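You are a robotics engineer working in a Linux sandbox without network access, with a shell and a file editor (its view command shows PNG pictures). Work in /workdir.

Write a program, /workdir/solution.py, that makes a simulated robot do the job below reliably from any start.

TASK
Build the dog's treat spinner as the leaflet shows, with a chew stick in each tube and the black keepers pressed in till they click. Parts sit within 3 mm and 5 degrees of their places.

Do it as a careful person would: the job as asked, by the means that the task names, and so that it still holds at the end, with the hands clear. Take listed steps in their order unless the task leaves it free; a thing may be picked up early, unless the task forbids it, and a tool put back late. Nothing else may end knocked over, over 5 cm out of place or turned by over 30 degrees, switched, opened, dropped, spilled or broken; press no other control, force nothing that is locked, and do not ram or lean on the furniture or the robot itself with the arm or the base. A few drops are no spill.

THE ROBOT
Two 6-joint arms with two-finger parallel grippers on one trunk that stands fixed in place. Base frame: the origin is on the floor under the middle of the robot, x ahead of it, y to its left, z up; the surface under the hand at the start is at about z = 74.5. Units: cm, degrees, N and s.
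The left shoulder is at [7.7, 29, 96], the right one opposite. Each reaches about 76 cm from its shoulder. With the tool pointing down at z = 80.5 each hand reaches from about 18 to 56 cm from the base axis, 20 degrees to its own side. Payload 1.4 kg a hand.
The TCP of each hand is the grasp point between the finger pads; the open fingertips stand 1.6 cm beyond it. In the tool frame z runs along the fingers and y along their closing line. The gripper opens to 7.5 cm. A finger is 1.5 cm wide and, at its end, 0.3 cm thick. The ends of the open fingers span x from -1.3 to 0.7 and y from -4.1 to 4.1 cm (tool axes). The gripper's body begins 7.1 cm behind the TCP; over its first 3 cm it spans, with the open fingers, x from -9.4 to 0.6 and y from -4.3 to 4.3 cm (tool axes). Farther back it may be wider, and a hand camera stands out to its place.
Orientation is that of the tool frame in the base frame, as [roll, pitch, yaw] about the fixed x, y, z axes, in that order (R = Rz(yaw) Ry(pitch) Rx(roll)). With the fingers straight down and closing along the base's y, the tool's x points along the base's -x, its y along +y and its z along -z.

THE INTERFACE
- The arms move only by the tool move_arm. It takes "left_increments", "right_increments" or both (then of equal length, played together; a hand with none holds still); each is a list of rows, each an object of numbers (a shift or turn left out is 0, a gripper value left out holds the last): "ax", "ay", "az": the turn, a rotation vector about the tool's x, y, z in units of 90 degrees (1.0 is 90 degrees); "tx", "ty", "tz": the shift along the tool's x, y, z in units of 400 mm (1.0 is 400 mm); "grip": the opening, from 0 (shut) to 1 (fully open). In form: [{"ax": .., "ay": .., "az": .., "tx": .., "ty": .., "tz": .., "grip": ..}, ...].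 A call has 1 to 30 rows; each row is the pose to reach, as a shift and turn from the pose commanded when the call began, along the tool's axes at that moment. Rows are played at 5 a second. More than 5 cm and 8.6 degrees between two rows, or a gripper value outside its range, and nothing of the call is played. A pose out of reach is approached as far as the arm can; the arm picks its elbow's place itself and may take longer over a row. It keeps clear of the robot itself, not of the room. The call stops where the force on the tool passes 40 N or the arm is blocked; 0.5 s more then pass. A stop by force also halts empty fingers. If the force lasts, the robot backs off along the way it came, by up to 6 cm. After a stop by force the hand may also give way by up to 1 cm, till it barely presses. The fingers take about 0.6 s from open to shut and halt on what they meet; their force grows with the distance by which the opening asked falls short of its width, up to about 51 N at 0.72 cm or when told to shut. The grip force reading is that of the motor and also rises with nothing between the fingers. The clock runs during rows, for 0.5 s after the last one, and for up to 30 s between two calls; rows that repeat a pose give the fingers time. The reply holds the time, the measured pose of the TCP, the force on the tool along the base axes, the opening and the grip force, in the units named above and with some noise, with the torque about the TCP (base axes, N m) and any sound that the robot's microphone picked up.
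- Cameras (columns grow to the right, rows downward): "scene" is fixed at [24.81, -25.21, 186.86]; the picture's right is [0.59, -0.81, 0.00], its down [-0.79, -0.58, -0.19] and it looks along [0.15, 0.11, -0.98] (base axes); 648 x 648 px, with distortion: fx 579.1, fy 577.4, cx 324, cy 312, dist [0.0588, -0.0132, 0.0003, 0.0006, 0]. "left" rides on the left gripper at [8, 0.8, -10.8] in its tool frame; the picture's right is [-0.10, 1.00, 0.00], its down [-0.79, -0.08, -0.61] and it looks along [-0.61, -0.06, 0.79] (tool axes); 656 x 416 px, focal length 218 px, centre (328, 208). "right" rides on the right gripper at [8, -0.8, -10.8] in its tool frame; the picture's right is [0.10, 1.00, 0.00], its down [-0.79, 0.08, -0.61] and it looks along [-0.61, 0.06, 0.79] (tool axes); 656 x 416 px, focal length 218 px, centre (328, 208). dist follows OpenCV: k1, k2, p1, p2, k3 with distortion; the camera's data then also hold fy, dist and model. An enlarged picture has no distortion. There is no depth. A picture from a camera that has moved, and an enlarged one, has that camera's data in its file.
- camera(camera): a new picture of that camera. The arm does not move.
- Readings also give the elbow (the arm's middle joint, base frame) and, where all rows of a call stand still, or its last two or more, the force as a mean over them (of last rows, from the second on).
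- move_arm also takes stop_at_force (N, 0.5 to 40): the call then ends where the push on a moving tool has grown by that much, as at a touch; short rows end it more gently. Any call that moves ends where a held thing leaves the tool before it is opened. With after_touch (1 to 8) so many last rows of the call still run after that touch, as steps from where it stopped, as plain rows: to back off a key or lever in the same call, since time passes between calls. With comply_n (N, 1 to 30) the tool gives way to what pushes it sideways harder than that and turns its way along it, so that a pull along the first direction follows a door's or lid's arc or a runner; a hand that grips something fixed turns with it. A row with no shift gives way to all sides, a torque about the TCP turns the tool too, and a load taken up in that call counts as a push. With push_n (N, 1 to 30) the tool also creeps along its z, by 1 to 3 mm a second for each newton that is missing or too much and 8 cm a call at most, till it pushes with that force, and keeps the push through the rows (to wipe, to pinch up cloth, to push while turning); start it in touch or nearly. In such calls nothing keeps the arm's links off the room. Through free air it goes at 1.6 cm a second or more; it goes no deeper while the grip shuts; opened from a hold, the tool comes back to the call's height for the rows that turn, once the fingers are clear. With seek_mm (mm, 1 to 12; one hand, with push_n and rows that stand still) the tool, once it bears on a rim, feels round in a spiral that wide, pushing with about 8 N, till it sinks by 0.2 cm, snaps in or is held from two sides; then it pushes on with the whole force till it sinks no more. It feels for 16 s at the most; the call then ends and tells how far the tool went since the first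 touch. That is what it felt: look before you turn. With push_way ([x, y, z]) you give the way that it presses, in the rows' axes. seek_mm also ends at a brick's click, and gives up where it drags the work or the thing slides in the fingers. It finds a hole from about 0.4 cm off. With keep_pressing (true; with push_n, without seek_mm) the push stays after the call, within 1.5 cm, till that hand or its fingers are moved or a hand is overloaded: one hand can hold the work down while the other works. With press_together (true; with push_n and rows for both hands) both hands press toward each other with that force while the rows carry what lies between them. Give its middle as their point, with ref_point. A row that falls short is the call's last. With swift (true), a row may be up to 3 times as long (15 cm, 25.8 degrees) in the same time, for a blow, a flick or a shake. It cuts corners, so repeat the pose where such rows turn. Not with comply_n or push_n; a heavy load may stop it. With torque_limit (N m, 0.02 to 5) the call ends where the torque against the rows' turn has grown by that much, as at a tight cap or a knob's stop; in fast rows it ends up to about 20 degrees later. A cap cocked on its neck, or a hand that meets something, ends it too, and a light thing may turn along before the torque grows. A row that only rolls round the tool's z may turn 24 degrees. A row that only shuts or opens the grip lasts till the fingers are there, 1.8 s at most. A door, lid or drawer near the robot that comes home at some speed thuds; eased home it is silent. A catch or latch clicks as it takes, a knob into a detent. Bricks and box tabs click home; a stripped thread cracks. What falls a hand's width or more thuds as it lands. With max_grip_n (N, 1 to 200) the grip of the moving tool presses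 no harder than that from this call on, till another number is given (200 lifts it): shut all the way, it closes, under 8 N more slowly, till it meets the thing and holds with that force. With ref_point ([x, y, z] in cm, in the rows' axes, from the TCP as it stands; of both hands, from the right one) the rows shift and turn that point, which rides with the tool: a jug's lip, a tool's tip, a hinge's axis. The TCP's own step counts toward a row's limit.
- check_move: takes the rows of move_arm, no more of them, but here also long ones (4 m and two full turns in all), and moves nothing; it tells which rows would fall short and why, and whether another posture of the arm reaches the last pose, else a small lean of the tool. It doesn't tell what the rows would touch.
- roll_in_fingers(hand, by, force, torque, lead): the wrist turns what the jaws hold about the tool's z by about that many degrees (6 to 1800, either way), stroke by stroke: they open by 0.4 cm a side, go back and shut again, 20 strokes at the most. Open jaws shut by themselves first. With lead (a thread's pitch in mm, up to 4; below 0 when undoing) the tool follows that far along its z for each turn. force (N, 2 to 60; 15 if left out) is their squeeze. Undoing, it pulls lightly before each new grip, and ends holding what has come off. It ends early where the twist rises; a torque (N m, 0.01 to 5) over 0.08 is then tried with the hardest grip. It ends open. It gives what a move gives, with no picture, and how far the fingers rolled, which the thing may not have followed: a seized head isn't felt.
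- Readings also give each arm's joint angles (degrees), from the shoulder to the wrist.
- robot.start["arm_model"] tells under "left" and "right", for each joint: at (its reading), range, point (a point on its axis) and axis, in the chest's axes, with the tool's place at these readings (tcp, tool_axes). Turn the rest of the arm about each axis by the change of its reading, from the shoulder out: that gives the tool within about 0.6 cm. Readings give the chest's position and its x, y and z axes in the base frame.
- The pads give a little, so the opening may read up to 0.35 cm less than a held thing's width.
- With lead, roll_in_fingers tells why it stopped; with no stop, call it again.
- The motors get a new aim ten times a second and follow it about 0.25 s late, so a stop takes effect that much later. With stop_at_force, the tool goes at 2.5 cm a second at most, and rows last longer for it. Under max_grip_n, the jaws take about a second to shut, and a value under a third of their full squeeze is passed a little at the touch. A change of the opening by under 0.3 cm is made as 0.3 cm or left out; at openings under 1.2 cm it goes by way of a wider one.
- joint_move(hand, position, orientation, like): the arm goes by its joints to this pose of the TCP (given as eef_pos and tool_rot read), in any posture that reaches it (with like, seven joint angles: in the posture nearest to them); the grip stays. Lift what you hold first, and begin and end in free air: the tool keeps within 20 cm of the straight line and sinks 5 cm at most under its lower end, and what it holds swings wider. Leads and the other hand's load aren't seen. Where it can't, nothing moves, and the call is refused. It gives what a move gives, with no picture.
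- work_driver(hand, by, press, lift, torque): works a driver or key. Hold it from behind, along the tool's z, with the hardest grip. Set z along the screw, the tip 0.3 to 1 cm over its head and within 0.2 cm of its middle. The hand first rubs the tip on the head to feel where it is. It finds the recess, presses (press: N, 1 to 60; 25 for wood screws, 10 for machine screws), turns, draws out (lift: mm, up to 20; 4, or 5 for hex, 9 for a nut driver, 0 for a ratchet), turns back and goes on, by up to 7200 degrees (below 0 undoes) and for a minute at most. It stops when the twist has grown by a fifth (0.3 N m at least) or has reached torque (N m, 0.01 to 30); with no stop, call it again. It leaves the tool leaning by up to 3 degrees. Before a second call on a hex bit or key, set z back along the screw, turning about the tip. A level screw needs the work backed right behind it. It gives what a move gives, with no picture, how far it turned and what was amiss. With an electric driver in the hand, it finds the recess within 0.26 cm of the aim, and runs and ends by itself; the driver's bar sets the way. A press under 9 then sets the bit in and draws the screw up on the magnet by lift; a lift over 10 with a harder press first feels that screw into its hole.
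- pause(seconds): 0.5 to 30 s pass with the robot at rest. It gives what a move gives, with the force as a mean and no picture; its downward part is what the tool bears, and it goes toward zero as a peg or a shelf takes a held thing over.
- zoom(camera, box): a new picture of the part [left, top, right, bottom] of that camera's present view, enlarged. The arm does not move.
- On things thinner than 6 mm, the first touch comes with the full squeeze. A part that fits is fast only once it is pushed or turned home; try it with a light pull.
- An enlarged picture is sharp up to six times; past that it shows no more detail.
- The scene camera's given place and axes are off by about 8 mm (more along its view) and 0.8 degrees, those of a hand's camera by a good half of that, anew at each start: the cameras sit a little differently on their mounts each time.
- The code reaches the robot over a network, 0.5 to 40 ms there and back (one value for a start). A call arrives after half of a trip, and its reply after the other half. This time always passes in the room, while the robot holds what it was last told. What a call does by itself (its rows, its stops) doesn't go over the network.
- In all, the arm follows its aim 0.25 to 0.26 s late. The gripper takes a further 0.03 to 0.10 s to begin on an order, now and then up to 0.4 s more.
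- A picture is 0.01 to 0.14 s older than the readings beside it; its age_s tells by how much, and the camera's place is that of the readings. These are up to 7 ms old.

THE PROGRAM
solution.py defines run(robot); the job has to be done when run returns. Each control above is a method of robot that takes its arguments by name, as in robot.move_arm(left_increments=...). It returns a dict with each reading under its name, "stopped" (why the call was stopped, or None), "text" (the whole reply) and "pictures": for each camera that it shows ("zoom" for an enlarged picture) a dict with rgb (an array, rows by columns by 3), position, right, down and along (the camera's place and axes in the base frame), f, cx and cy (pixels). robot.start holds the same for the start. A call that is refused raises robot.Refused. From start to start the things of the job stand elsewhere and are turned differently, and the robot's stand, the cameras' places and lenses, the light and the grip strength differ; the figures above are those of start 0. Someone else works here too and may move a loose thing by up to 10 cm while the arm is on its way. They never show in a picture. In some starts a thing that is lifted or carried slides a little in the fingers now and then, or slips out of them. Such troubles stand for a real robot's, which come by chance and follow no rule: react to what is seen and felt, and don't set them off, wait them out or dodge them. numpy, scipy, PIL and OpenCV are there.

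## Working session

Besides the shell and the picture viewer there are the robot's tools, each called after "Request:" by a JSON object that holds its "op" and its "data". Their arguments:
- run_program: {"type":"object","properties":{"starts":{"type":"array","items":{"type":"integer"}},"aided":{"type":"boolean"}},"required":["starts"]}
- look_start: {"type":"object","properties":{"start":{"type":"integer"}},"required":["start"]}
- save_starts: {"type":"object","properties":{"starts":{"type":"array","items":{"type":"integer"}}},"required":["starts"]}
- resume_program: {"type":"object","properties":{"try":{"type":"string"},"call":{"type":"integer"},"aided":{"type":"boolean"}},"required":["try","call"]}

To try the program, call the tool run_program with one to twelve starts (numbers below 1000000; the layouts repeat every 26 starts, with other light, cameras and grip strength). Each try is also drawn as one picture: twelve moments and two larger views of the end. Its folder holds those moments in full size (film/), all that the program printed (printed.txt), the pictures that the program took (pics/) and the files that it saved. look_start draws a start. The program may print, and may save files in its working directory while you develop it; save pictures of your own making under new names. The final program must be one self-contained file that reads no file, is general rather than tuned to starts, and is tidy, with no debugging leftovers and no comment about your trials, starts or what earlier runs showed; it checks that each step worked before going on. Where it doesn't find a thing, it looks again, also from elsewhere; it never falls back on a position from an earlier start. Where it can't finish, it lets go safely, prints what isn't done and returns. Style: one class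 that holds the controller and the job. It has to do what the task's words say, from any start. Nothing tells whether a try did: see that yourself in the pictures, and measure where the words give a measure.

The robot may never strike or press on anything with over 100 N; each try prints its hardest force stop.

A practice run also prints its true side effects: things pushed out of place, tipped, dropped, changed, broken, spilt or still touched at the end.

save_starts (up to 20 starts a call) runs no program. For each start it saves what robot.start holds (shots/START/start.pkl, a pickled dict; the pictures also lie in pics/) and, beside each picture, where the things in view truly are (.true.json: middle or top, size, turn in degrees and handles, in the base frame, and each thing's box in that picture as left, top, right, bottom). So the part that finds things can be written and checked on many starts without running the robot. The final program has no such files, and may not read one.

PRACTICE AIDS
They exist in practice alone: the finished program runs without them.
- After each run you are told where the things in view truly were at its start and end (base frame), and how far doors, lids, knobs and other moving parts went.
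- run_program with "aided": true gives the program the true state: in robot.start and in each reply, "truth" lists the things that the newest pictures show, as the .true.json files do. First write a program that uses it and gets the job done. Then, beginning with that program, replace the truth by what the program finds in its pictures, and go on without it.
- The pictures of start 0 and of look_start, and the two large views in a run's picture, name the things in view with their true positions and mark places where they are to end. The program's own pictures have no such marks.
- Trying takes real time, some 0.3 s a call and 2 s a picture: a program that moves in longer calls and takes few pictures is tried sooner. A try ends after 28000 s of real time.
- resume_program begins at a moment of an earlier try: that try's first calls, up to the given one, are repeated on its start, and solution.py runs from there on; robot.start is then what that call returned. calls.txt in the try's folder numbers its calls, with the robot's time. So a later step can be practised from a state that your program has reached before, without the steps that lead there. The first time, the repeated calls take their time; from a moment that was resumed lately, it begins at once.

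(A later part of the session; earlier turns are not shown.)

```bash
cd /workdir && cat src/40_robot.py src/50_see.py
```

```text
# ---------------------------------------------------------------- the job

class SpinnerBuilder:
    """Drives the two arms and their cameras through the whole assembly."""

    GRIP_FORCE = {"post": 200, "keeper": 200, "tube": 30, "stick": 20}
    SURVEY_LINES = (-4, 7, -13, -1, 14, -9)
    JOINT_ERRORS = np.array([1, 1, 2, 2, 1.8, 2.2]) * DEG
    PLAY = np.r_[[0.12] * 3, [0.3 * DEG] * 3]

    def __init__(self, robot):
        self.robot = robot
        self.rng = np.random.default_rng(0)
        self.board = Record(kind="board", shape=SHAPES["board"], T=np.eye(4))
        self.base = Record(kind="base", shape=SHAPES["base"], T=np.eye(4))
        self.parts, self.doubted = [], []
        self.clicks = self.surveys = self.stalls = 0
        self.seats = {kind: seats(kind) for kind in ("post", "tube", "keeper", "stick")}
        self.arms = [Record(name=name, first=7 + 18 * k, held=None, misses=0, mat=np.full(3, 110.0))
                     for k, name in enumerate(SIDE)]
        self.moving, self.press_limit = self.arms[0], 23
        self.read(robot.start)
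        for arm in self.arms:
            arm.mount = inverse(arm.reading) @ camera_pose(robot.start["pictures"][arm.name])
            arm.command, arm.command_doubt = arm.reading, spread(0.03, 0.05)
        # A Kalman filter holds where the board lies (x, y, z, yaw), where the base lies on it (x, y, yaw) and,
        # for each arm, the errors of its joint readings, the error of its camera's mount and its present play.
        per_arm = np.r_[self.JOINT_ERRORS, [0.4] * 3, [0.5 * DEG] * 3, self.PLAY]
        self.state = np.r_[ARM_LENGTH, 0, TABLE_HEIGHT - TABLE_TOP, np.zeros(40)]
        self.cov = np.diag(np.r_[0, 0, 0, 0, 0.1, 0.1, 0.3 * DEG, per_arm, per_arm] ** 2)

    # ------------------------------------------------------------ where the arms are

    def read(self, reply):
        self.reply = reply
        self.clicks += any(line.startswith("heard") and ("snap" in line or "click" in line) for line in reply["text"].splitlines())
        for arm in self.arms:
            R = Rotation.from_euler("xyz", reply[arm.name + "_tool_rot"], degrees=True).as_matrix()
            arm.reading = pose(R, reply[arm.name + "_eef_pos"])
            arm.opening = reply[arm.name + "_gripper_width"]
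            arm.force = np.array(reply[arm.name + "_force"])
            arm.q = solve_arm(arm.name, arm.reading)[0]
            if arm.held:
                arm.held.T = self.tool(arm) @ arm.hold

    def stand(self, state=None):
        """Pose of the robot's base frame."""
        state = self.state if state is None else state
        return inverse(pose(rot(2, state[3]), state[:3]))

    @staticmethod
    def base_pose(state):
        return pose(rot(2, state[6]), (state[4], state[5], 0))

    def unsettle(self, shifts):
        """Allow for the base, and a little for the board, having been pushed by about that many cm."""
        self.cov[:7, :7] += np.diag((shifts * np.array([0.2, 0.2, 0, 0.3 * DEG, 1, 1, 4 * DEG])) ** 2)

    def things(self, ignored=None):
        return [thing for thing in [self.board, self.base] + self.parts if thing is not ignored]

    def tool(self, arm, q=None, state=None):
        """True pose of the tool when the joints read q."""
        state = self.state if state is None else state
        errors, _, play = state[arm.first:arm.first + 18].reshape(3, 6)
        T = arm_frames(arm.name, (arm.q if q is None else q) + errors)[-1]
        return self.stand(state) @ T @ twist(play, -8 * Z)

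    def mount(self, arm, state=None):
        state = self.state if state is None else state
        return twist(state[arm.first + 6:arm.first + 12], arm.mount[:3, 3]) @ arm.mount

    def camera(self, arm, state=None):
        return self.tool(arm, state=state) @ self.mount(arm, state)

    def joints_for(self, arm, T):
        """Joint readings that put the tool truly at T, and their margin in degrees."""
        errors, _, play = self.state[arm.first:arm.first + 18].reshape(3, 6)
        q, margin = solve_arm(arm.name, inverse(self.stand()) @ T @ inverse(twist(play, -8 * Z)))
        return q - errors, np.minimum(margin, joint_margin(q - errors))

    def forget(self, first, sizes, keep=0.0):
        """Keep only a share of what is known of the errors that the state holds from first on."""
        k = first + np.arange(len(sizes))
        self.state[k] *= keep
        self.cov[k] *= keep
        self.cov[:, k] *= keep
        self.cov[k, k] += (1 - keep ** 2) * sizes ** 2

    # ------------------------------------------------------------ moving

    def send(self, arm, rows, **options):
        """One call of move_arm. Raises InterruptedError if it is stopped or the held part is gone."""
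        self.moving, before = arm, arm.reading
        self.read(self.robot.move_arm(**{arm.name + "_increments": rows}, **options))
        self.forget(arm.first + 12, self.PLAY, np.exp(-0.02 - np.dot(apart(arm.reading, before), (0.05, 1))))
        if self.reply["stopped"]:
            arm.command, arm.command_doubt = arm.reading, spread(0.5, 1.0)
            raise InterruptedError(self.reply["stopped"])

    def drive(self, arm, joints, opening=None, in_touch=False, **options):
        """Play a list of joint readings as rows."""
        for first in range(0, len(joints), 30):
            chunk, rows = arm_frames(arm.name, np.array(joints[first:first + 30]))[-1], []
            for D in inverse(arm.command) @ chunk:
                values = np.r_[Rotation.from_matrix(D[:3, :3]).as_rotvec() / (90 * DEG), D[:3, 3] / 40]
                rows.append(dict(zip(("ax", "ay", "az", "tx", "ty", "tz"), values.tolist())))
            if opening is not None:
                rows[0]["grip"] = float(np.clip(opening / FULL_OPENING, 0, 1))
            self.send(arm, rows, **options)
            self.follow_command(arm, chunk[-1], in_touch)
            if arm.held and arm.opening < EMPTY_OPENING:
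                raise InterruptedError(f"the {arm.held.kind} has slipped out")
            if "leant on" in self.reply["text"]:
                raise InterruptedError("the arm has touched something")

    @staticmethod
    def follow_command(arm, command, in_touch):
        """Keep track of the pose that rows start from; in free air the readings scatter around it."""
        carry, way = np.eye(6), command[:3, 3] - arm.command[:3, 3]
        carry[:3, 3:] = np.cross(way, np.eye(3))
        doubt = carry @ arm.command_doubt @ carry.T + spread(0.01, 0.02)
        gain = doubt @ np.linalg.inv(doubt + spread(0.08, 0.25) * (1 + np.linalg.norm(way) / 5)) * (not in_touch)
        arm.command = twist(gain @ difference(arm.reading, command), command[:3, 3]) @ command
        arm.command_doubt = doubt - gain @ doubt

    def grip(self, arm, opening, **options):
        self.send(arm, [{"grip": float(np.clip(opening / FULL_OPENING, 0, 1))}] * 2, **options)

    def slide(self, arm, T, step=1.5, **options):
        """Move the tool to T in a straight line, step cm a row."""
        start = self.tool(arm, solve_arm(arm.name, arm.command)[0])
        v = difference(T, start)
        count = int(max(np.linalg.norm(v[:3]) / step, np.linalg.norm(v[3:]) / (4 * DEG))) + 1
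        shares = np.r_[np.arange(1, count + 1) / (count + 0.25), 1]
        self.drive(arm, self.joints_for(arm, twist(shares[:, None] * v, start[:3, 3]) @ start)[0], **options)

    def bear(self, arm, poses, point, force):
        """Take the tool through the poses, aimed so far past them that it exerts a force at a point (in its own frame).

        The joints give way unevenly, so an aim straight below would also push sideways.
        """
        errors = self.state[arm.first:arm.first + 6]
        joints = [q + joint_torques(arm.name, q + errors, point, force) / JOINT_STIFFNESS
                  for q in self.joints_for(arm, np.reshape(poses, (-1, 4, 4)))[0]]
        self.drive(arm, self.rows_between(arm, [solve_arm(arm.name, arm.command)[0]] + joints, 0.5), in_touch=True)

    def rows_between(self, arm, corners, step=3.5):
        """Joint readings along straight lines in joint space, spaced as rows may be."""
        rows = []
        for a, b in zip(corners, corners[1:]):
            T = arm_frames(arm.name, np.linspace(a, b, 13))[-1]
            moves = np.linalg.norm(np.diff(T[:, :3, 3], axis=0), axis=1)
            turns = np.linalg.norm(np.diff(T[:, :3, :3], axis=0), axis=(1, 2)) / np.sqrt(2) / DEG
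            rows += list(np.linspace(a, b, int(12 * np.maximum(moves, turns / 2.1).max() / step) + 2)[1:])
        return np.array(rows)

    def room_along(self, arm, joints, obstacles, opening, horizon):
        """Least room of the arm, the hand and what it holds at each of the joint readings."""
        T = self.tool(arm, joints)
        balls = hand_balls(round(opening, 1), 0)
        if arm.held:
            skin = apply(arm.hold, arm.held.shape.skin)
            balls = np.vstack([balls, np.c_[skin, np.full(len(skin), 0.1)]])
        links, radii = arm_balls(arm.name, joints)
        centres = np.concatenate([apply(T, balls[:, :3]), apply(self.stand(), links)], 1)
        return clearance(centres, np.r_[balls[:, 3], radii], obstacles, horizon).min(1)

    def route(self, arm, goal, opening):
        """A short, roomy way through joint space to the goal, or None.

        It comes as the rows before and after the place where the fingers go to the opening, short ones where it is tight.
        """
        obstacles, start, wanted = self.obstacles(arm.held), arm.q, 2.5
        at_ends = np.r_[self.room_along(arm, start[None], obstacles, arm.opening, wanted),
                        self.room_along(arm, goal[None], obstacles, opening, wanted)]
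        ends = self.tool(arm, np.array([start, goal]))

        def raised(q, T):
            options = [[]]
            for height in (4, 8, 12, 17):
                above, margin = self.joints_for(arm, shift(height * Z) @ T)
                options += [[above]] * int(margin > 1) + [[q - height * DEG * np.array([0, 1.6, 0, 0, 0, 0])]]
            return options + [[q - np.array([0, 15, 25, 0, 0, 0]) * DEG], [q - np.array([0, 40, 0, 0, 0, 0]) * DEG]]

        ways = [np.clip([start, *a, *b, goal], np.minimum(JOINT_LOW, start), np.maximum(JOINT_HIGH, start))
                for a in raised(start, ends[0]) for b in raised(goal, ends[1])]
        ways.sort(key=lambda way: np.linalg.norm(np.diff(way, axis=0) * (4, 4, 3, 2, 2, 1), axis=1).sum())
        best, least = None, -1.8
        for way in ways:
            joints = np.vstack([start, self.rows_between(arm, way, 1.2)])
            gone = np.linalg.norm(self.tool(arm, joints)[:, None, :3, 3] - ends[:, :3, 3], axis=2)
            needed = (at_ends - 0.4 + 0.15 * gone).min(1).clip(max=wanted)
            room = after = self.room_along(arm, joints, obstacles, arm.opening, wanted)
            if opening != arm.opening:
                after = self.room_along(arm, joints, obstacles, opening, wanted)
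            k = np.argmax(np.minimum(room, after))
            room = np.r_[room[:k + 1], after[k + 1:]]
            spare = (room - needed).min()
            if spare > least and (room > np.minimum(needed, 0.3)).all() and after[k] > min(room[k] - 0.01, 0.3):
                time = np.cumsum(np.interp(room, (1.3, wanted), (1, 0.34))).astype(int)
                kept = np.diff(time, prepend=-1) > 0
                best, least = ([*joints[:k][kept[:k]], joints[k]], [*joints[k:][kept[k:]], goal]), spare
                if spare > -0.01:
                    break
        return best

    def travel(self, arm, goal, opening=None):
        """Go through free air to the joint readings goal, with the other arm out of the way."""
        if goal is not REST[arm.name]:
            self.rest(self.other(arm))
        same = opening is None or abs(opening - arm.opening) < 0.3
        for _ in range(3):
            legs = self.route(arm, goal, arm.opening if same else opening)
            if legs and same:
                return self.drive(arm, legs[0] + legs[1])
            if legs:
                self.drive(arm, legs[0][1:])
                return self.drive(arm, 3 * legs[0][-1:] + legs[1], opening)
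            self.rise(arm, 5)
        raise InterruptedError("there is no clear way")

    def rise(self, arm, height):
        """Lift the tool along the faces of its fingers, as far as it can go up to height."""
        T = self.tool(arm)
        steps = shift(np.linspace(0, height, 6)[:, None] * unit(Z - T[2, 1] * T[:3, 1])) @ T
        self.slide(arm, steps[np.cumprod(self.joints_for(arm, steps[1:])[1] > -2).sum()])

    def other(self, arm):
        return self.arms[arm is self.arms[0]]

    def rest(self, arm):
        if np.abs(arm.q - REST[arm.name]).max() > 5 * DEG:
            self.travel(arm, REST[arm.name])

    # ------------------------------------------------------------ seeing

    def enlarged(self, camera, local=None):
        """An enlarged picture around points given in the camera's frame, or else of its whole view."""
        lens = self.robot.start["pictures"][camera]
        size = np.array(lens["rgb"].shape[1::-1])
        middle = half = size / 2
        if local is not None:
            uv = (local[:, :2] / np.maximum(local[:, 2:], 1) * lens["f"] + (lens["cx"], lens["cy"])).clip(0, size)
            half = size / 2 * np.clip((np.ptp(uv, axis=0) / size).max(), 0.2, 0.5)
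            middle = ((uv.min(0) + uv.max(0)) / 2).clip(half, size - half)
        corners = [round(float(v)) for v in (*(middle - half), *(middle + half))]
        return self.robot.zoom(camera=camera, box=corners)["pictures"]["zoom"]

    def hand_view(self, arm, *focuses):
        """A wide picture from a hand's camera and one for each set of points, with the hand itself masked."""
        picture = self.enlarged(arm.name)
        arm.reading = camera_pose(picture) @ inverse(arm.mount)
        arm.q = solve_arm(arm.name, arm.reading)[0]
        blinds = [apply(inverse(self.mount(arm)), piece) for piece in hand_pieces(arm.opening)]
        view = make_view(self.camera(arm), picture, blinds)
        view.tiles += [make_tile(self.enlarged(arm.name, apply(inverse(view.T), points)), view) for points in focuses]
        return view

    def learn(self, model, view, marks, screens, least=0.5):
        """Fit a view, whose pose is model(state), to things of known pose (marks), and tell the filter if it fits."""
        def expected():
            return [s for thing in marks for s in sightings(thing, [view], screens)]

        here = model(self.state)
        H = np.array([difference(model(self.state + step), here) for step in 1e-4 * np.eye(len(self.state))]).T / 1e-4
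        doubt = H @ self.cov @ H.T
        gain = self.cov @ H.T @ np.linalg.inv(doubt)
        slack = max(0.3, 0.7 * np.sqrt(np.trace(doubt[:3, :3])))
        best = None
        for tries in (0, 500, 500, 1500):
            state, view.T = self.state, here
            for again in (False, True):
                seen, eye, v = expected(), view.T[:3, 3], np.zeros(6)
                if tries and not again:
                    v = search_motion(seen, eye, doubt, slack, self.rng, tries, 8, 100)
                v, left = refine_motion(seen, eye, doubt, v, 0.2 if again else max(0.3, slack / 3))
                state = state - gain @ v
                view.T = model(state)
            share = edge_share(expected())
            if share > least:
                best, least = (state, self.cov - gain @ (doubt - left) @ gain.T), share
            if least > (0.8 if tries or slack < 0.4 else 1):
                break
        if best:
            self.state, self.cov = best[0], (best[1] + best[1].T) / 2
        view.T = model(self.state)
        return least if best else 0.0

    def look(self, arm, *focuses):
        """A view from a hand's camera, which is located by the board and the base."""
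        view = self.hand_view(arm, *focuses)
        by_board = self.learn(functools.partial(self.camera, arm), view, [self.board], self.things())
        view.fit = by_board, self.see_base(arm, view, by_board > 0.7)
        arm.misses = 0 if any(view.fit) else arm.misses + 1
        if arm.held:
            arm.held.T = self.tool(arm) @ arm.hold
        mat = colours_at(MAT_POINTS, view, self.things())
        if by_board and len(mat) > 150 and view.T[2, 3] > 25:
            arm.mat = np.median(mat, 0)
        view.mat = arm.mat
        return view

    def see_base(self, arm, view, far):
        """Follow the loose base, with all that is built on it: near its last place and then, if allowed, far from it."""
        def model(state):
            return self.base.T @ inverse(self.base_pose(state)) @ self.camera(arm, state)

        share, state, cov = 0.0, self.state, self.cov
        marks = [self.base] + [part for part in self.parts if part.kind == "post" and part.done]
        seen = [s for thing in marks for s in sightings(thing, [view], self.things())]
        shown = sum(len(s.points) for s in seen)
        moves = level_motions(seen, self.base.T[:3, 3], 12, 48) if far and shown > 150 else []
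        for k, move in enumerate(itertools.chain([np.zeros(6)] * 2 * (shown > 60), moves)):
            self.state, self.cov = state.copy(), cov.copy()
            self.state[4:7] += move[[0, 1, 5]]
            self.unsettle(min(k, 1))
            share = self.learn(model, view, marks, self.things(), 0.65 if k < 2 else 0.78)
            if share:
                break
        else:
            self.state, self.cov = state, cov
        view.T, self.base.T = self.camera(arm), self.base_pose(self.state)
        for seat in itertools.chain(*self.seats.values()):
            T = self.base.T @ seat.on_base
            seat.T, seat.way = T, T[:3, :3] @ seat.T[:3, :3].T @ seat.way
            if seat.part:
                seat.part.T = seat.T
        return share

    def see_fingertips(self, arm):
        """Learn from the open fingertips' outline how the camera sits on the hand."""
        tips = Record(shape=fingertip_shape(), T=np.eye(4))
        view = make_view(self.mount(arm), self.enlarged(arm.name, apply(inverse(self.mount(arm)), 1.3 * tips.shape.corners)))
        return self.learn(lambda state: self.mount(arm, state), view, [tips], [])

    def viewpoint(self, arm, target, eye):
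        """Joint readings, clear of everything, that bring the camera near eye with target in view beside the fingers."""
        obstacles, best = self.obstacles(arm.held), arm.q
        for scatter in (70, 30, 14, 7, 3):
            q = best + scatter * DEG * self.rng.normal(size=(6000, 6))
            q = np.vstack([best, q[joint_margin(q) > 4]])
            C = self.tool(arm, q) @ self.mount(arm)
            sight = unit(apply(inverse(C), [target])[:, 0])
            cost = (np.linalg.norm(C[:, :3, 3] - eye, axis=1) / 5 + (sight[:, 0] / 0.45) ** 2
                    + ((np.arctan2(-sight[:, 1], sight[:, 2]) / DEG - 24) / 6) ** 2 + 0.5 * np.linalg.norm(q - arm.q, axis=1))
            top = np.argsort(cost)[:30]
            best = q[top[np.argmin(cost[top] - 20 * self.room_along(arm, q[top], obstacles, FULL_OPENING, 4.0))]]
        return best

    def look_from(self, target, offset, radius, arm=None):
        """Look at the region within radius of target from about target + offset, by default with the nearer arm."""
        eye = np.add(target, offset)
        arm = arm or self.arms[int(apply(inverse(self.stand()), [eye])[0, 1] < 0)]
        self.travel(arm, self.viewpoint(arm, target, eye), None if arm.held else FULL_OPENING)
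        return self.look(arm, target + box(radius, radius, min(radius, 3)))

    def find_board(self):
        """Search the table for the work board, with the scene camera or else with either hand's."""
        for arm in [None] + self.arms:
            if arm:
                self.travel(arm, self.viewpoint(arm, np.zeros(3), np.array([-15, 8 * SIDE[arm.name], 45])))
                view, doubt = self.hand_view(arm), spread(1.0, 2.5)
            else:
                picture = self.enlarged("scene")
                view, doubt = make_view(self.stand() @ camera_pose(picture), picture), spread(1.2, 0.8)
            seen, fits = sightings(self.board, [view], []) + sightings(self.base, [view], []), []
            for move in level_motions(seen, np.zeros(3), 22.5, 20):
                guess = Record(shape=self.board.shape, T=twist(move, np.zeros(3)))
                fits.append((fit_pose(guess, [view], [], doubt, 1.2, self.rng), inverse(self.stand()) @ guess.T))
            share, T = max(fits, key=lambda fit: fit[0])
            if share > 0.45:
                self.forget(0, np.array([1.5, 1.5, 0.5, 1.5 * DEG]))
                self.state[:4] = *T[:2, 3], TABLE_HEIGHT - TABLE_TOP, np.arctan2(T[1, 0], T[0, 0])
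                return

    def calibrate(self, arm):
        """Learn an arm's errors anew by looking at the board from above. Returns whether that has worked."""
        self.forget(arm.first, self.JOINT_ERRORS)
        arm.misses = np.inf
        for y in (16, 30, 4):
            target = np.array([-4, y * SIDE[arm.name], 1])
            self.travel(arm, self.viewpoint(arm, target, target + (-6, 0, 38)), FULL_OPENING)
            self.see_fingertips(arm)
            view = self.hand_view(arm, target + box(15, 15, 3))
            for marks in ([self.board, self.base], [self.board]):
                if self.learn(functools.partial(self.camera, arm), view, marks, self.things(), 0.7):
                    arm.misses = 0
                    return True
        return False
```

```bash
cd /workdir && cat src/60_find.py src/70_plan.py
```

```text
    # ------------------------------------------------------------ finding parts

    def judge(self, part, views, cov, slack, search=True):
        """Fit a part to the views. Returns how well (0 to 1) its edges, its colour and the room for it then agree."""
        others = self.things(part)
        share = fit_pose(part, views, others, cov, slack, self.rng if search else None)
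        colour = colour_share(part, views, others) * (2 if part.kind == "tube" else 1)  # Tubes mirror what is near them.
        return share * min(0.3 + 0.8 * colour, 1) * np.clip(1 - 1.5 * overlap(part, others), 0, 1)

    def best_alike(self, part, views, merit):
        """Try the poses that look much like the part's present one, and keep the best."""
        start = best = part.T
        for turn in look_alikes(part.kind):
            part.T = start @ turn
            other = self.judge(part, views, spread(0.3, 8), 0.4, False)
            if other > merit:
                best, merit = part.T, other
        part.T = best
        return self.judge(part, views, spread(0.3, 5), 0.2, False)

    def missing(self):
        """Kinds and colours of the parts whose places are not known."""
        wanted = collections.Counter((kind, colour) for kind in KIT for colour in KIT[kind])
        return wanted - collections.Counter((part.kind, part.colour) for part in self.parts)

    def spot_parts(self, views, low, high, floor):
        """Add the missing parts that the views show between the corners low and high (x, y), a little over floor."""
        low, high = np.r_[np.subtract(low, 7), floor], np.r_[np.add(high, 7), floor + 17.6]
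        wanted = list(self.missing())
        layers = evidence(views, low, high, [colour for _, colour in wanted], self.things())
        for (kind, colour), layer in zip(wanted, layers[EDGE_BINS:]):
            doubtful = []
            tried = [(1, seat.T) for seat, _ in self.free_seats(kind) if seat.cost]
            for score, T in itertools.chain(tried, likely_poses(kind, layers[:EDGE_BINS], layer, low)):
                part = Record(kind=kind, colour=colour, shape=SHAPES[kind], T=T, seat=None, done=False, checked=False, failed=[])
                if overlap(part, self.parts) > 0.3:
                    continue
                part.merit = self.judge(part, nearest_views(views, T), spread(0.4, (9, 9, 5)), 0.5)
                if part.merit > 0.35:
                    part.merit = self.best_alike(part, nearest_views(views, T), part.merit)
                self.note(kind, colour, round(score, 2), T[:3, 3].round(1), round(part.merit, 2), part.T[:3, 3].round(2), part.T[2, :3].round(2))
                (self.parts if part.merit > 0.72 else doubtful).append(part)
                if len(doubtful) > 12 or not self.missing()[kind, colour]:
                    break
            for part in sorted(doubtful, key=lambda part: -part.merit)[:6]:
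                if self.missing()[kind, colour] and part.merit > 0.3:
                    part.merit = self.judge(part, nearest_views(views, part.T), spread(0.2, 4), 0.3)
                    afloat = overlap(part, self.things()) < -0.9
                    if part.merit > 0.5 and not afloat:
                        self.parts.append(part)

    def track(self, part, views):
        """Follow a part in new views. Returns whether it is still about where it was."""
        start = part.T
        for cov, slack, search in ((spread((0.2, 0.2, 0.1), (1, 1, 3)), 0.25, False), (spread(0.7, 10), 0.7, True)):
            part.T = start
            merit = self.judge(part, views, cov, slack, search)
            self.note("track", part.kind, round(merit, 2), difference(part.T, start) * [1, 1, 1, 57, 57, 57])
            if merit > 0.55:
                return True
        part.T = start
        return False

    def lose(self, part):
        print(f"The {part.kind} is not where it was.")
        self.parts = [other for other in self.parts if other is not part]
        self.doubted.append(part.T[:3, 3])
        if part.seat:
            part.seat.part = None

    def take_stock(self, views, low, high):
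        """Find anew the loose parts between the corners low and high (x, y), in the views that could be located."""
        views = [view for view in views if any(view.fit)]
        if not views:
            return
        for part in [part for part in self.parts if not part.seat and (part.T[:2, 3].clip(low, high) == part.T[:2, 3]).all()]:
            if not self.track(part, nearest_views(views, part.T)):
                self.lose(part)
        if self.missing():
            self.spot_parts(views, low, high, TABLE_TOP - 0.8)
        tops = [part.T[:2, 3] for part in self.parts if part.seat and np.abs(part.T[:2, 3].clip(low, high) - part.T[:2, 3]).max() < 4]
        if self.missing() and tops:
            self.spot_parts(views, np.min(tops, 0) - 4, np.max(tops, 0) + 4, 11.2)
        if not self.missing():
            self.doubted.clear()

    def search_around(self, middle):
        """Look from three sides at the place where a part was last seen."""
        views = [self.look_from(np.r_[middle[:2], 1], offset, 15) for offset in ((-9, 0, 36), (4, 9, 36), (4, -9, 36))]
        self.take_stock(views, middle[:2] - 13, middle[:2] + 13)

    def survey(self):
        """Locate the board and the arms, and look at the whole length of the table, each time along another line."""
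        x, views = self.SURVEY_LINES[self.surveys], []
        self.surveys += 1
        for arm in self.arms:
            self.rest(arm)
        self.find_board()
        for arm in self.arms:
            for k in range(5 * self.calibrate(arm)):
                views.append(self.look_from(np.array([x, 12 * k * SIDE[arm.name], 1]), (6 * (-1) ** k, 0, 38), 15, arm))
        self.take_stock(views, (x - 17, -60), (x + 22, 58))

    def note(self, *words):
        pass

    # ------------------------------------------------------------ planning

    def obstacles(self, ignored=None):
        """The table, the things on it, the leaflet, the robot's own plate and the ironing board on the left."""
        blocks = [box(200, 200, (-2, TABLE_TOP))]
        blocks += [apply(thing.T, block) for thing in self.things(ignored) for block in thing.shape.blocks]
        blocks += [np.vstack([box((17.5, 45), 30, (-1, 0)), box((31, 45), 30, (29, 30))]),
                   apply(self.stand(), box((-10, 16.5), 43, (85, 89.5))), box((-100, 29), (57.5, 120), (0, 13.5))]
        return [column(block) for block in blocks]

    def hand_costs(self, arm, T, width, ways, obstacles, gap=FINGER_GAP, least_margin=3.0, least_room=0.0):
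        """How awkward tool poses are (inf: impossible), judged by reach, also ways off them, and by room."""
        cost = np.full(len(T), np.inf)
        extremes = np.array([(8.6, 0, -12, 2.7), (-9.4, 0, -5, 0), (-4.4, 0, -16.6, 4.2)])
        lowest = (extremes[:, :3] @ T[:, 2, :3].T - extremes[:, 3:]).min(0) + T[:, 2, 3]
        k = np.flatnonzero((lowest > TABLE_TOP) & (T[:, 2, 2] < 0.1))
        q, margin = self.joints_for(arm, T[k])
        for way in ways:
            keep = margin > least_margin
            k, q = k[keep], q[keep]
            margin = np.minimum(margin[keep], self.joints_for(arm, shift(way) @ T[k])[1] + 1.5)
        keep = margin > least_margin
        k, q, margin = k[keep], q[keep], margin[keep]
        for w in np.unique(width[k]):
            same = width[k] == w
            balls = hand_balls(round(float(w), 1), gap)
            links, radii = arm_balls(arm.name, q[same])
            room = np.minimum(clearance(apply(np.float32(T[k[same]]), balls[:, :3]), balls[:, 3], obstacles),
                              clearance(apply(self.stand(), links), radii, obstacles))
            tight = 0.7 * (np.exp(-room.clip(-1) / 0.25) - np.exp(-4)).sum(1)
            cost[k[same]] = np.where(room.min(1) > least_room, tight + 7 * np.exp(-margin[same] / 3.3), np.inf)
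        return cost

    def place_costs(self, spot, holds, obstacles, arms=None, **limits):
        """Cost of having a part at a place, for each arm (rows) and each way to hold it (columns)."""
        T = shift(spot.proud * Z) @ spot.T @ holds.T
        ways = [spot.way] + [spot.way * Z] * bool(spot.way[0])
        level = np.abs(T[:, 2, 1]) < 0.6
        cost = np.full((len(arms or self.arms), len(T)), np.inf)
        for row, arm in zip(cost, arms or self.arms):
            row[level] = self.hand_costs(arm, T[level], holds.width[level], ways, obstacles, **limits)
        if spot.entry:
            # To guide a part in, the camera has to look down on the place; to press it, the tool has to stand steep.
            camera = T @ self.arms[0].mount
            sight = apply(inverse(camera), [np.r_[spot.T[:2, 3], BASE_TOP]])[:, 0]
            cost += np.interp(np.arctan2(-sight[:, 1], sight[:, 2]) / DEG, (30, 45, 60), (0, 5, 15))
            cost += np.interp(camera[:, 2, 3] - T[:, 2, 3], (0, 4), (15, 0))
            cost += spot.pressed * np.interp(-T[:, 2, 2], (0.3, 0.6, 0.8, 1), (8, 3, 1, 0))
        return cost + spot.cost

    def stations(self, part, obstacles):
        """Free places where a part can wait for another grasp: the racks' holes and level ground."""
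        reach = {"post": 4.5, "keeper": 2.2, "tube": 2.4, "stick": 4.0}[part.kind]
        grid = np.array([(x, y, z) for z, half_x, half_y in ((0, 15.5, 39), (BASE_TOP, 6.5, 11.5))
                         for x in np.arange(-half_x + 1, min(half_x, 10), 1.0) for y in np.arange(-half_y, half_y, 1.0)])
        low, beside_holes = grid[:, 2] == 0, np.abs(grid[:, 0]) - 1.4
        grid[~low] = apply(self.base.T, grid[~low])
        room = clearance(grid[:, None] + 0.3 * Z, 0, [o for o in obstacles if o.high[2] > BASE_TOP + 0.1], 9.0).min(1)
        room[low] = clearance(grid[low, None], 0, obstacles[2:], 9.0).min(1)
        if part.kind != "post":
            room[~low] = np.minimum(room[~low], beside_holes[~low])
        from_robot = apply(inverse(self.stand()), grid)
        merit = np.minimum(room, reach + 3) - 0.1 * np.abs(from_robot[:, 0] - 40) - 0.02 * np.abs(from_robot[:, 1])
        merit[room < 2.6] = -np.inf
        flat, lying, upturned = rot(0, 90 * DEG), rot(1, 90 * DEG), rot(0, np.pi)
        rests = {"post": [(flat, 0.9, 0), (lying, 2.0, 4)], "keeper": [(flat, 0.9, 0), (lying, 2.0, 4), (upturned, 1.2, 4)],
                 "tube": [(np.eye(3), 4.75, 0), (lying, 1.9, 1), (upturned, 4.75, 4)], "stick": [(lying, 1.0, 3)]}
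        rests = [(R, height, cost) for R, height, cost in rests[part.kind] if cost < 4 or abs(R[2] @ part.T[2, :3]) > 0.8]
        found = []
        for _ in range(10):
            k = np.argmax(merit)
            if merit[k] == -np.inf:
                break
            merit[np.linalg.norm((grid - grid[k]) * (1, 1, 3), axis=1) < 9] = -np.inf
            for R, height, cost in rests:
                yaws = np.arange(0, 180, 45) if abs(R[2, 2]) > 0.5 else np.arange(0, 360, 30 if R[2, 1] > 0.5 else 45)
                T = pose(rot(2, yaws * DEG) @ R, grid[k] + height * Z)
                around = [o for o in obstacles if o.high[2] > grid[k, 2] + 0.1]
                free = clearance(apply(T, part.shape.skin) * (1, 1, 0), 0, around).min(1) > 0.6
                found += [place(one, cost, proud=0.08) for one in T[free]]
        holes, height, depth = {"post": (POST_RACK, 4.6, 1.6), "keeper": (KEEPER_RACK, 0.2, 1.0),
                                "tube": ([], 0, 0), "stick": (CUPS, 4.8, 2.0)}[part.kind]
        others = obstacles[len(self.board.shape.blocks) + 1:]
        for hole in holes:
            T = shift(hole + height * Z)
            if clearance(apply(T[None], part.shape.skin), 0, others).min() > 0.4:
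                found.append(place(T, 1.0, depth, 0.3, (0, 0, depth + 1.8)))
        return found

    def in_the_way(self, part, T, margin):
        """The other loose parts that come within margin of a part at the pose T, or lie over it."""
        skin = apply(T[None], part.shape.skin)
        return [other for other in self.parts if other is not part and not other.seat
                and clearance(skin, 0, [column(apply(other.T, other.shape.corners))], margin + 1).min() < margin]

    def plan(self, part, seat, aside=None):
        """The cheapest chain of grasps that brings a part to the seat, or else away from the points aside.

        Returns the first arm and grasp, the chain's cost, and all places with what it costs to go on from them.
        """
        obstacles, holds, step = self.obstacles(part), grasps(part.kind), 4.0
        here = self.place_costs(place(part.T, way=(0, 0, 3.5)), holds, obstacles) + holds.cost + step
        here += 2 * step * len(self.in_the_way(part, shift(2 * Z) @ part.T, -0.2))
        for arm, T in part.failed:
            alike = np.abs(part.T @ holds.T - T)[:, :3] * (3, 3, 3, 1)
            here[int(arm is self.arms[1])] += step * np.exp(-alike.max((1, 2)))
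        if not np.isfinite(here).any() or (aside is None and self.in_the_way(part, seat.T, 0.2)):
            return None

        def costs(spot):
            """The part may arrive in any of its like turns."""
            cost = self.place_costs(spot, holds, obstacles).reshape(2, len(like_turns(part.kind)), -1)
            return np.float32(np.tile(cost.min(1), cost.shape[1]))

        seat.cost, places = 0.0, [seat]
        if aside is not None:
            places = [spot for spot in self.stations(part, obstacles) if np.hypot(*(aside - spot.T[:3, 3]).T[:2]).min() > 13]
        onward, values = functools.reduce(np.minimum, map(costs, places), np.inf), np.zeros(len(places))
        if aside is None and (here + onward).min() > 2 * step + 1 and (waits := self.stations(part, obstacles)):
            direct, leaving = onward, np.array([costs(spot) - spot.cost for spot in waits])
            arrivals = [(k, spot, leaving[k] + spot.cost) for k, spot in enumerate(waits)]
            for hops in range(6):
                if hops == 3 and (here + onward).min() > 6 * step:
                    arrivals += [(k, tilted, costs(tilted)) for k, spot in enumerate(waits) for tilted in askew(spot, part)]
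                values = (leaving + onward + holds.cost).min((1, 2)) + step
                onward = functools.reduce(np.minimum, (cost + values[k] for k, _, cost in arrivals), direct)
            places, values = places + [spot for _, spot, _ in arrivals], np.r_[0, [values[k] for k, _, _ in arrivals]]
        total = here + onward
        row, k = np.unravel_index(np.argmin(total), total.shape)
        if not np.isfinite(total[row, k]):
            return None
        return Record(part=part, seat=seat, arm=self.arms[row], grasp=holds.T[k], width=holds.width[k],
                      cost=total[row, k], places=places, values=values, clicks=self.clicks)

    def choose_place(self, arm):
        """The best of the plan's places for the part as it now sits in the hand, and the like hold that goes with it."""
        part, plan, obstacles = arm.held, arm.plan, self.obstacles(arm.held)
        turns = like_turns(part.kind)
        holds = Record(T=turns @ inverse(arm.hold), width=np.full(len(turns), plan.width))
        best, least = (None, arm.hold), plan.cost + 12
        for k in np.argsort(plan.values):
            if plan.values[k] >= least:
                break
            spot = plan.places[k]
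            cost = self.place_costs(spot, holds, obstacles, [arm], least_margin=1.0, least_room=-0.25)[0]
            if cost.min() + plan.values[k] < least:
                best, least = (spot, inverse(holds.T[np.argmin(cost)])), cost.min() + plan.values[k]
        return best

    def useful_pushes(self, part, obstacles):
        """Pushes (contact point, shift, pose after it) that may leave a part easier to grasp, the best first."""
        holds, body, found = grasps(part.kind), convex(apply(part.T, part.shape.corners)), []
        extent = part.shape.corners.max(0)
        half_length = part.T[:3, np.argmax(extent)] * extent.max()
        shoulders = apply(self.stand(), [(6, 30 * side, 96) for side in SIDE.values()])[:, None, :2]
        for angle, length, share in itertools.product(np.arange(0, 360, 22.5), (3, 6), (-0.7, 0, 0.7)):
            ahead, inner = rot(2, angle * DEG) @ X, body.centre + share * half_length
            rear = body.planes[body.planes[:, :3] @ ahead < -0.01]
            depths = (rear[:, :3] @ inner + rear[:, 3]) / (rear[:, :3] @ ahead)
            if unit(rear[np.argmin(depths), :2]) @ ahead[:2] > -0.8:
                continue
            poses = pushed(part, inner - depths.min() * ahead, length * ahead)
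            room = clearance(apply(poses, part.shape.skin) + 0.25 * Z, 0, obstacles).min(1)
            far = np.linalg.norm(poses[:, :2, 3] - shoulders, axis=2).min(0).clip(48) + (TABLE_FRONT + 8 - poses[:, 0, 3]).clip(0) * 10
            grasp = np.min(self.place_costs(place(poses[-1]), holds, obstacles) + holds.cost)
            cost = min(grasp, 12) + 1.5 * (far[-1] - far[0]) - 3 * room[-1] - 10 * min(room.min() - min(room[0], 0), 0)
            if cost < 13 and room.min() > min(room[0], 0) - 0.3:
                found.append((cost + self.rng.normal(), inner - depths.min() * ahead, length * ahead, poses[-1]))
        return [push[1:] for push in sorted(found, key=lambda push: push[0])]

    def plan_push(self, part):
        """An arm, its tool's pose beside a part, a useful shift and the part's pose after it, or None."""
        R, tilt = fingertip_turns(30)
        obstacles, everything, shut = self.obstacles(part), self.obstacles(), np.zeros(len(R))
        ground = apply(part.T, part.shape.corners)[:, 2].min()
        for (contact, way, after), height, gap in itertools.product(self.useful_pushes(part, obstacles), (-0.3, 0.4), (1.5, 0.8)):
            tip = np.minimum(contact, (np.inf, np.inf, ground + 2)) + height * Z - gap * unit(way)
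            T, way = pose(R, tip - R @ FINGERTIP), way + (gap - 0.5) * unit(way)
            cost = np.array([self.hand_costs(arm, T, shut, [3 * Z], everything, 0) + tilt + sum(
                self.hand_costs(arm, shift(share * way) @ T, shut, [3 * Z], obstacles, 0) for share in (0.35, 0.7, 1))
                for arm in self.arms])
            row, k = np.unravel_index(np.argmin(cost), cost.shape)
            if np.isfinite(cost[row, k]):
                return self.arms[row], T[k], way, after
        return None
    def plan_top_press(self, seat):
        """An arm, its tool's orientation and the corner of its shut fingertips for a press on a keeper's top, or None."""
        R, tilt = fingertip_turns(15)
        tips = FINGERTIP - 0.6 * np.sign(R[:, 2, :1].round(3)) * X
        T = pose(R, seat.T[:3, 3] + (KEEPER_TOP + 0.7) * Z) @ shift(-tips)
        cost = np.array([self.hand_costs(arm, T, np.zeros(len(T)), [1.5 * Z], self.obstacles(), 0) for arm in self.arms])
        cost += 3 * tilt + 10 * np.abs(R[:, 2, 1])
        row, k = np.unravel_index(np.argmin(cost), cost.shape)
        return (self.arms[row], R[k], tips[k]) if np.isfinite(cost[row, k]) else None
```

```bash
cd /workdir && ls; ls runs 2>/dev/null | tail -20; cat tools/sticks.py tools/final.py tmp/tt.py tools/lg.sh tools/rep.py
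```

```text
pics
runs
shots
solution.py
src
start0
tmp
tools
018_start11
018_start12
018_start13
018_start2
018_start4
018_start5
018_start6
018_start7
018_start8
018_start9
019_start13
019_start19
019_start2
019_start21
019_start24
020_start13
020_start4
020_start5
020_start8
020_start9
import sys; sys.path.insert(0,'/workdir/tools')
from core import *
import re,ast
np.set_printoptions(precision=2,suppress=True,sign=' ',floatmode='fixed')
for pat in sys.argv[1:]:
 for d in sorted(glob.glob(f'/workdir/runs/{pat}*')):
  run=d.split('/')[-1]; R=records(run); L=open(d+'/log.txt').read().splitlines(); kind=None
  F=[l for l in L if ' TRUTH ' in l]
  if not F: continue
  F=ast.literal_eval(F[0].split('TRUTH ')[1]); P=np.array([t[1] for t in F if t[0]==' post']); c=np.r_[P.mean(0)[:2],75.3]
  for l in L:
    w=l.split()
    if len(w)<2: continue
    if w[1]=='PLAN': kind=w[2]; plan=l
    if w[1]=='put': put=l
    if w[1]=='in' and kind=='stick' and 'True' in put:
        r=R[int(w[0])]; est=np.array(re.findall(r'-?\d+\.\d*',l),float); h=[p for p in r['parts'] if p[4]][0][2]; seat=np.r_[0,TUBE_Y[np.argmin(abs(TUBE_Y-h[1,3]))],10.8]
        def near(T,z): 
            t=min(T,key=lambda t:np.linalg.norm(t[0]-c-seat)); return (t[0]-c-seat)[:2],t[1]
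        now=near([(np.array(t['centre']),t['tilt']) for t in r['truth'] if t['name']=='chew stick'],0); tb=near([(np.array(t['centre']),t['tilt']) for t in r['truth'] if t['name']=='treat tube'],0)
        end=near([(np.array(t[1]),t[2]) for t in F if t[0]=='stick'],0)
        b,arm=world(run,r); T=b.tool(arm)
        print(run[-8:],w[0],'est',est[:5],'true',*now,'tube',tb[1],'end',*end,'toolx',T[:3,0].round(1),'z',T[2,2].round(1))
import sys,glob,ast
for pat in sys.argv[1:]:
  for d in sorted(glob.glob(f'/workdir/runs/{pat}*')):
    try: L=[l for l in open(d+'/log.txt') if ' TRUTH ' in l]
    except Exception: continue
    if not L: continue
    T=ast.literal_eval(L[0].split('TRUTH ')[1]); o=[]
    for k in (' post',' tube','eeper','stick'):
        o.append(k+':'+' '.join(f"{t[2]}"+(f"({t[1][0]},{t[1][1]},{t[1][2]})" if k in(' tube','stick') else '') for t in sorted(T,key=lambda t:-t[1][1]) if t[0]==k))
    print(d.split('/')[-1],*o)
import sys; sys.path.insert(0,'/workdir/tools')
from core import *
for run in sys.argv[1:]:
    R=records(run); c=np.r_[centre(int(run.split('start')[1])%26),75.3]; print(run)
    for y in TUBE_Y:
        last=None; o=[]
        for n,r in R.items():
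            tb=[t for t in r['truth'] or [] if t['name']=='treat tube' and np.linalg.norm(t['centre']-c-(0,y,9.3))<0.8]
            st=[t for t in r['truth'] or [] if t['name']=='chew stick' and np.linalg.norm(t['centre']-c-(0,y,10.8))<0.9]
            if tb:
                s=f"{tb[0]['tilt']}({tb[0]['centre'][0]-c[0]:.1f})"+(f"s{st[0]['centre'][0]-c[0]:.1f}" if st else '')
                if s!=last: o.append(f'{n}:{s}'); last=s
        print('  ',*o[-14:])
#!/bin/bash
# lg.sh RUN from to [all]
awk -v a=$2 -v b=$3 '$1+0>0{n=$1} n>=a && n<=b' /workdir/runs/$1/log.txt | grep -vE "^[0-9]+ (post|keeper|tube|stick) [a-z]+ [0-9.]+ \[[^]]*\] 0\.[0-3]" | ( [ -n "$4" ] && cat || grep -v "  drive" ) | tr -s ' ' | sed 's/\[ /[/g; s/ \]/]/g' | cut -c1-170
import sys,re,glob
for pat in sys.argv[1:]:
  for d in sorted(glob.glob(f'/workdir/runs/{pat}*'),key=lambda s:int(s.split('start')[1])):
    L=open(d+'/log.txt').read().splitlines(); out=[]; snap=[]; ins=0
    for i,l in enumerate(L):
        w=l.split()
        if len(w)<2: continue
        if w[1]=='PLAN': out.append(f'{w[0]}{w[2][0]}{w[3][0].upper()}'); ins=0
        if w[1]=='DRAG': out.append(w[0]+'DRAG')
        if w[1]=='put': out[-1]+='>'+('S' if w[2]=='True' else 'w'); ins=0
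        if w[1]=='sink' and not L[i-2].split()[1]=='sink':
            ins+=1
            if ins>1: out[-1]+='*'
        if w[1]=='press' and 'snap' in L[i-2]: out[-1]+=f'({w[2]}N)'
        if w[1]=='INSPECT' and w[3]!='True': out.append('BAD')
        if w[1]=='track' and float(w[3])>0.55 and float(w[3])<0.65: out.append(f'[{w[0]}trk{w[3]}]')
        if w[0]=='PRINT': out.append('{'+re.sub(r'stopped in row \d+ |; the comm.*|The | is not where it was|\(the read.*','',l[6:])[:70]+'}')
        if w[1]=='CRASH': out.append('CRASH '+' | '.join(x.strip() for x in L[-5:-2]))
        if w[1]=='END': out.append(f'END{w[0]} cpu{float(w[3]):.0f} {w[-1]}MB')
    print(d.split('/')[-1]+':',*out)
```

```bash
cd /workdir && python3 tools/sticks.py 020 019 2>&1 | cut -c1-200; python3 tools/final.py 020 019; python3 tmp/tt.py 020_start8 020_start13
```

```text
_start13 907 est [ 0.25 -0.02  0.35 -6.00 10.62] true [ 0.20 -0.10] 1 tube 0 end [ 0.30 -0.10] 3 toolx [-0.70 -0.40 -0.50] z -0.9
_start13 941 est [ 0.08 -0.09  0.12  0.30 -0.21] true [ 0.20 -0.10] 1 tube 0 end [ 0.20 -0.10] 2 toolx [-0.00  0.90  0.50] z -0.9
_start13 976 est [-0.01 -0.03 -0.02 -0.03 -0.13] true [ 0.10  0.00] 2 tube 1 end [ 0.20  0.00] 3 toolx [ 0.60 -0.60  0.50] z -0.9
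0_start4 762 est [-0.12  0.10  0.11  0.43 -0.17] true [-0.10  0.10] 1 tube 0 end [-0.20 -0.00] 3 toolx [ 0.00 -0.90  0.50] z -0.9
0_start4 797 est [-0.00  0.00 -0.02 -1.72  1.60] true [ 0.10  0.00] 0 tube 0 end [ 0.00  0.00] 0 toolx [-0.60 -0.60 -0.50] z -0.9
0_start4 832 est [ 0.09 -0.00  0.08  0.42 -0.01] true [ 0.10  0.00] 1 tube 0 end [ 0.00  0.00] 0 toolx [ 0.80 -0.40  0.50] z -0.9
0_start5 668 est [ 0.10 -0.06  0.06 -1.52  1.52] true [ 0.10 -0.10] 1 tube 0 end [ 0.00 -0.20] 0 toolx [-0.60 -0.50 -0.60] z -0.8
0_start5 702 est [ 0.08 -0.27 -0.11 -1.02  0.45] true [ 0.10  0.10] 3 tube 0 end [ 0.10  0.20] 1 toolx [ 0.00  0.90  0.50] z -0.9
0_start5 735 est [-0.06 -0.00  0.03 -0.54  0.27] true [ 0.00  0.00] 1 tube 0 end [ 0.00  0.00] 1 toolx [-0.60 -0.60 -0.50] z -0.9
0_start8 665 est [ 0.01 -0.11  0.20  0.01  0.39] true [-0.10 -0.10] 0 tube 0 end [-0.10 -0.10] 0 toolx [-0.80  0.20 -0.50] z -0.9
0_start8 699 est [ 0.17 -0.09  0.11  1.24  1.96] true [ 0.10 -0.10] 0 tube 0 end [ 0.10  0.00] 1 toolx [-0.70  0.40 -0.60] z -0.8
0_start8 733 est [ 0.62 -0.15  0.17 -2.59  3.76] true [ 0.50 -0.20] 1 tube 1 end [ 0.40 -0.20] 5 toolx [-0.70 -0.40 -0.60] z -0.8
0_start9 786 est [-0.85 -0.47  0.06 -9.29 17.19] true [-0.10  0.00] 1 tube 0 end [ 0.20  0.10] 0 toolx [-0.70 -0.40 -0.60] z -0.8
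0_start9 802 est [-0.89 -0.47  0.06 -9.22 16.31] true [-0.20  0.00] 1 tube 0 end [ 0.20  0.10] 0 toolx [-0.70 -0.40 -0.60] z -0.8
0_start9 818 est [ 0.24  0.14  0.09 -0.09  0.51] true [ 0.30  0.20] 1 tube 0 end [ 0.20  0.10] 0 toolx [-0.70 -0.40 -0.60] z -0.8
0_start9 851 est [ 0.01  0.00  0.09 -0.17  0.57] true [ 0.00 -0.10] 0 tube 0 end [-0.10 -0.10] 1 toolx [-0.50 -0.50 -0.60] z -0.8
0_start9 884 est [-0.05 -0.03  0.18 -0.10  0.42] true [-0.10  0.00] 1 tube 0 end [-0.10  0.00] 2 toolx [-0.80 -0.20 -0.50] z -0.9
_start19 1065 est [ 0.05  0.00  0.15  0.13 -0.23] true [ 0.00  0.10] 1 tube 0 end [-0.10  0.10] 1 toolx [-0.40  0.40 -0.80] z -0.6
_start19 1099 est [-0.09 -0.07 -0.11 -0.46 -0.05] true [-0.10 -0.20] 1 tube 0 end [-0.10 -0.20] 4 toolx [-0.50 -0.30 -0.80] z -0.6
_start19 1132 est [ 0.07  0.03 -0.14 -1.11  0.92] true [ 0.20  0.00] 0 tube 0 end [ 0.10  0.00] 4 toolx [-0.50 -0.50 -0.80] z -0.7
9_start2 786 est [ 0.03 -0.12  0.25  0.99  0.57] true [ 0.03 -0.10] 1 tube 1 end [ 0.03 -0.10] 1 toolx [-0.40  0.50 -0.80] z -0.6
9_start2 820 est [-0.02  0.06  0.15 -0.40  0.06] true [-0.07  0.00] 0 tube 0 end [-0.07  0.00] 1 toolx [-0.40 -0.40 -0.90] z -0.5
9_start2 855 est [ 0.07 -0.07  0.27 -0.32  0.18] true [ 0.03 -0.10] 1 tube 0 end [-0.07 -0.20] 0 toolx [-0.60 -0.30 -0.70] z -0.7
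_start21 965 est [-0.15 -0.03  0.27 -0.14  0.40] true [-0.20 -0.20] 1 tube 0 end [-0.10 -0.10] 2 toolx [-0.40 -0.40 -0.80] z -0.6
_start21 998 est [ 0.09 -0.21  0.27 -0.44  0.16] true [ 0.10 -0.30] 1 tube 0 end [ 0.20 -0.20] 2 toolx [-0.60 -0.40 -0.70] z -0.7
_start21 1031 est [-0.09 -0.12  0.23 -0.17 -0.50] true [ 0.00 -0.10] 1 tube 0 end [ 0.00 -0.10] 0 toolx [-0.60 -0.40 -0.70] z -0.7
_start24 1027 est [-0.01 -0.11  0.06  1.52  1.40] true [-0.10 -0.10] 1 tube 0 end [-0.10 -0.00] 1 toolx [-0.50  0.50 -0.80] z -0.6
_start24 1062 est [ 0.31 -0.03  0.53 -0.91  0.69] true [ 0.20 -0.10] 0 tube 0 end [ 0.20 -0.20] 2 toolx [-0.50 -0.30 -0.80] z -0.6
_start24 1096 est [ 0.11  0.10  0.06 -0.24  0.02] true [ 0.10  0.00] 0 tube 0 end [ 0.10  0.00] 0 toolx [-0.40 -0.50 -0.80] z -0.6
020_start13  post:0 0 0 0  tube:3(50.6,-1.3,84.7) 2(50.7,-7.4,84.6) 3(50.6,-13.7,84.7) eeper:0 0 0 0 stick:3(51.0,-1.4,86.1) 2(50.9,-7.6,86.1) 3(50.9,-13.7,86.1)
020_start4  post:0 0 0 0  tube:3(45.9,8.7,84.7) 0(45.8,2.4,84.6) 0(45.8,-3.7,84.6) eeper:0 0 0 0 stick:3(45.5,8.7,86.1) 0(45.7,2.5,86.1) 0(45.7,-3.7,86.1)
020_start5  post:0 0 0 0  tube:0(50.7,3.7,84.6) 1(50.7,-2.5,84.6) 1(50.8,-8.8,84.6) eeper:0 0 0 0 stick:0(50.7,3.5,86.1) 1(50.8,-2.3,86.1) 1(50.7,-8.7,86.1)
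020_start8  post:0 0 0 0  tube:0(55.7,13.7,84.6) 1(55.7,7.5,84.6) 5(55.6,1.4,84.7) eeper:0 0 0 0 stick:0(55.6,13.6,86.1) 1(55.8,7.5,86.1) 5(56.1,1.1,86.1)
020_start9  post:0 0 0 0  tube:0(55.7,-1.2,84.6) 1(55.7,-7.5,84.6) 2(55.8,-13.7,84.6) eeper:0 0 0 0 stick:0(55.9,-1.2,86.1) 1(55.6,-7.6,86.1) 2(55.6,-13.7,86.1)
019_start13  post:90 91 90 90  tube:91(34.9,-20.0,77.2) 0(49.0,-34.6,80.0) 0(35.4,-48.1,80.0) eeper:83 92 180 90 stick:0(38.2,-28.5,80.1) 0(38.2,-35.5,80.1) 0(38.2,-42.5,80.1)
019_start19  post:0 0 0 0  tube:1(60.8,3.6,84.6) 4(60.9,-2.6,84.7) 4(60.6,-8.7,84.7) eeper:0 0 0 0 stick:1(60.6,3.8,86.1) 4(60.6,-2.7,86.1) 4(60.8,-8.7,86.1)
019_start2  post:0 0 0 0  tube:1(60.7,8.7,84.6) 1(60.7,2.5,84.6) 0(60.7,-3.7,84.6) eeper:0 0 0 0 stick:1(60.7,8.6,86.1) 1(60.6,2.5,86.1) 0(60.6,-3.9,86.1)
019_start21  post:0 0 0 0  tube:2(60.8,-1.3,84.6) 2(60.7,-7.5,84.6) 0(60.8,-13.8,84.6) eeper:0 0 0 0 stick:2(60.6,-1.4,86.1) 2(60.9,-7.7,86.1) 0(60.7,-13.8,86.1)
019_start24  post:0 0 0 0  tube:1(60.7,8.7,84.6) 2(60.6,2.4,84.6) 0(60.7,-3.7,84.6) eeper:0 0 0 0 stick:1(60.6,8.7,86.1) 2(60.9,2.3,86.1) 0(60.8,-3.7,86.1)
020_start8
   671:3(0.1)s-0.1 674:0(0.0)s-0.1 680:3(0.1)s-0.1 687:2(0.1)s-0.1 699:3(0.1)s-0.1 705:0(0.0)s-0.1 709:1(0.1)s-0.1 715:3(0.1)s-0.1 733:2(0.1)s-0.1 739:0(0.0)s-0.1 745:2(0.1)s-0.1 748:3(0.1)s-0.1 751:1(0.1)s-0.1 755:0(0.0)s-0.1
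   357:1(0.0) 373:1(-0.1) 385:1(0.0) 402:0(0.0) 699:0(0.0)s0.1 705:1(0.0)s0.1
   412:1(-0.1) 418:0(0.0) 733:1(0.0)s0.5 739:5(-0.1)s0.4
020_start13
   447:0(0.0) 450:1(0.0) 465:0(0.0) 468:1(0.0) 481:0(0.0) 783:0(0.1) 796:0(0.0) 879:1(0.0) 907:0(0.0)s0.2 913:5(-0.1)s0.3 916:4(-0.1)s0.3 941:3(-0.1)s0.3 947:4(-0.1)s0.3 957:3(-0.1)s0.3
   496:1(0.0) 502:0(0.0) 783:0(0.1) 796:1(0.1) 818:1(0.0) 829:1(0.1) 841:1(0.0) 866:0(0.0) 879:0(0.1) 941:0(0.1)s0.2 947:2(0.0)s0.2
   572:1(0.0) 578:0(0.0) 976:1(0.0)s0.1 982:3(-0.1)s0.2
```

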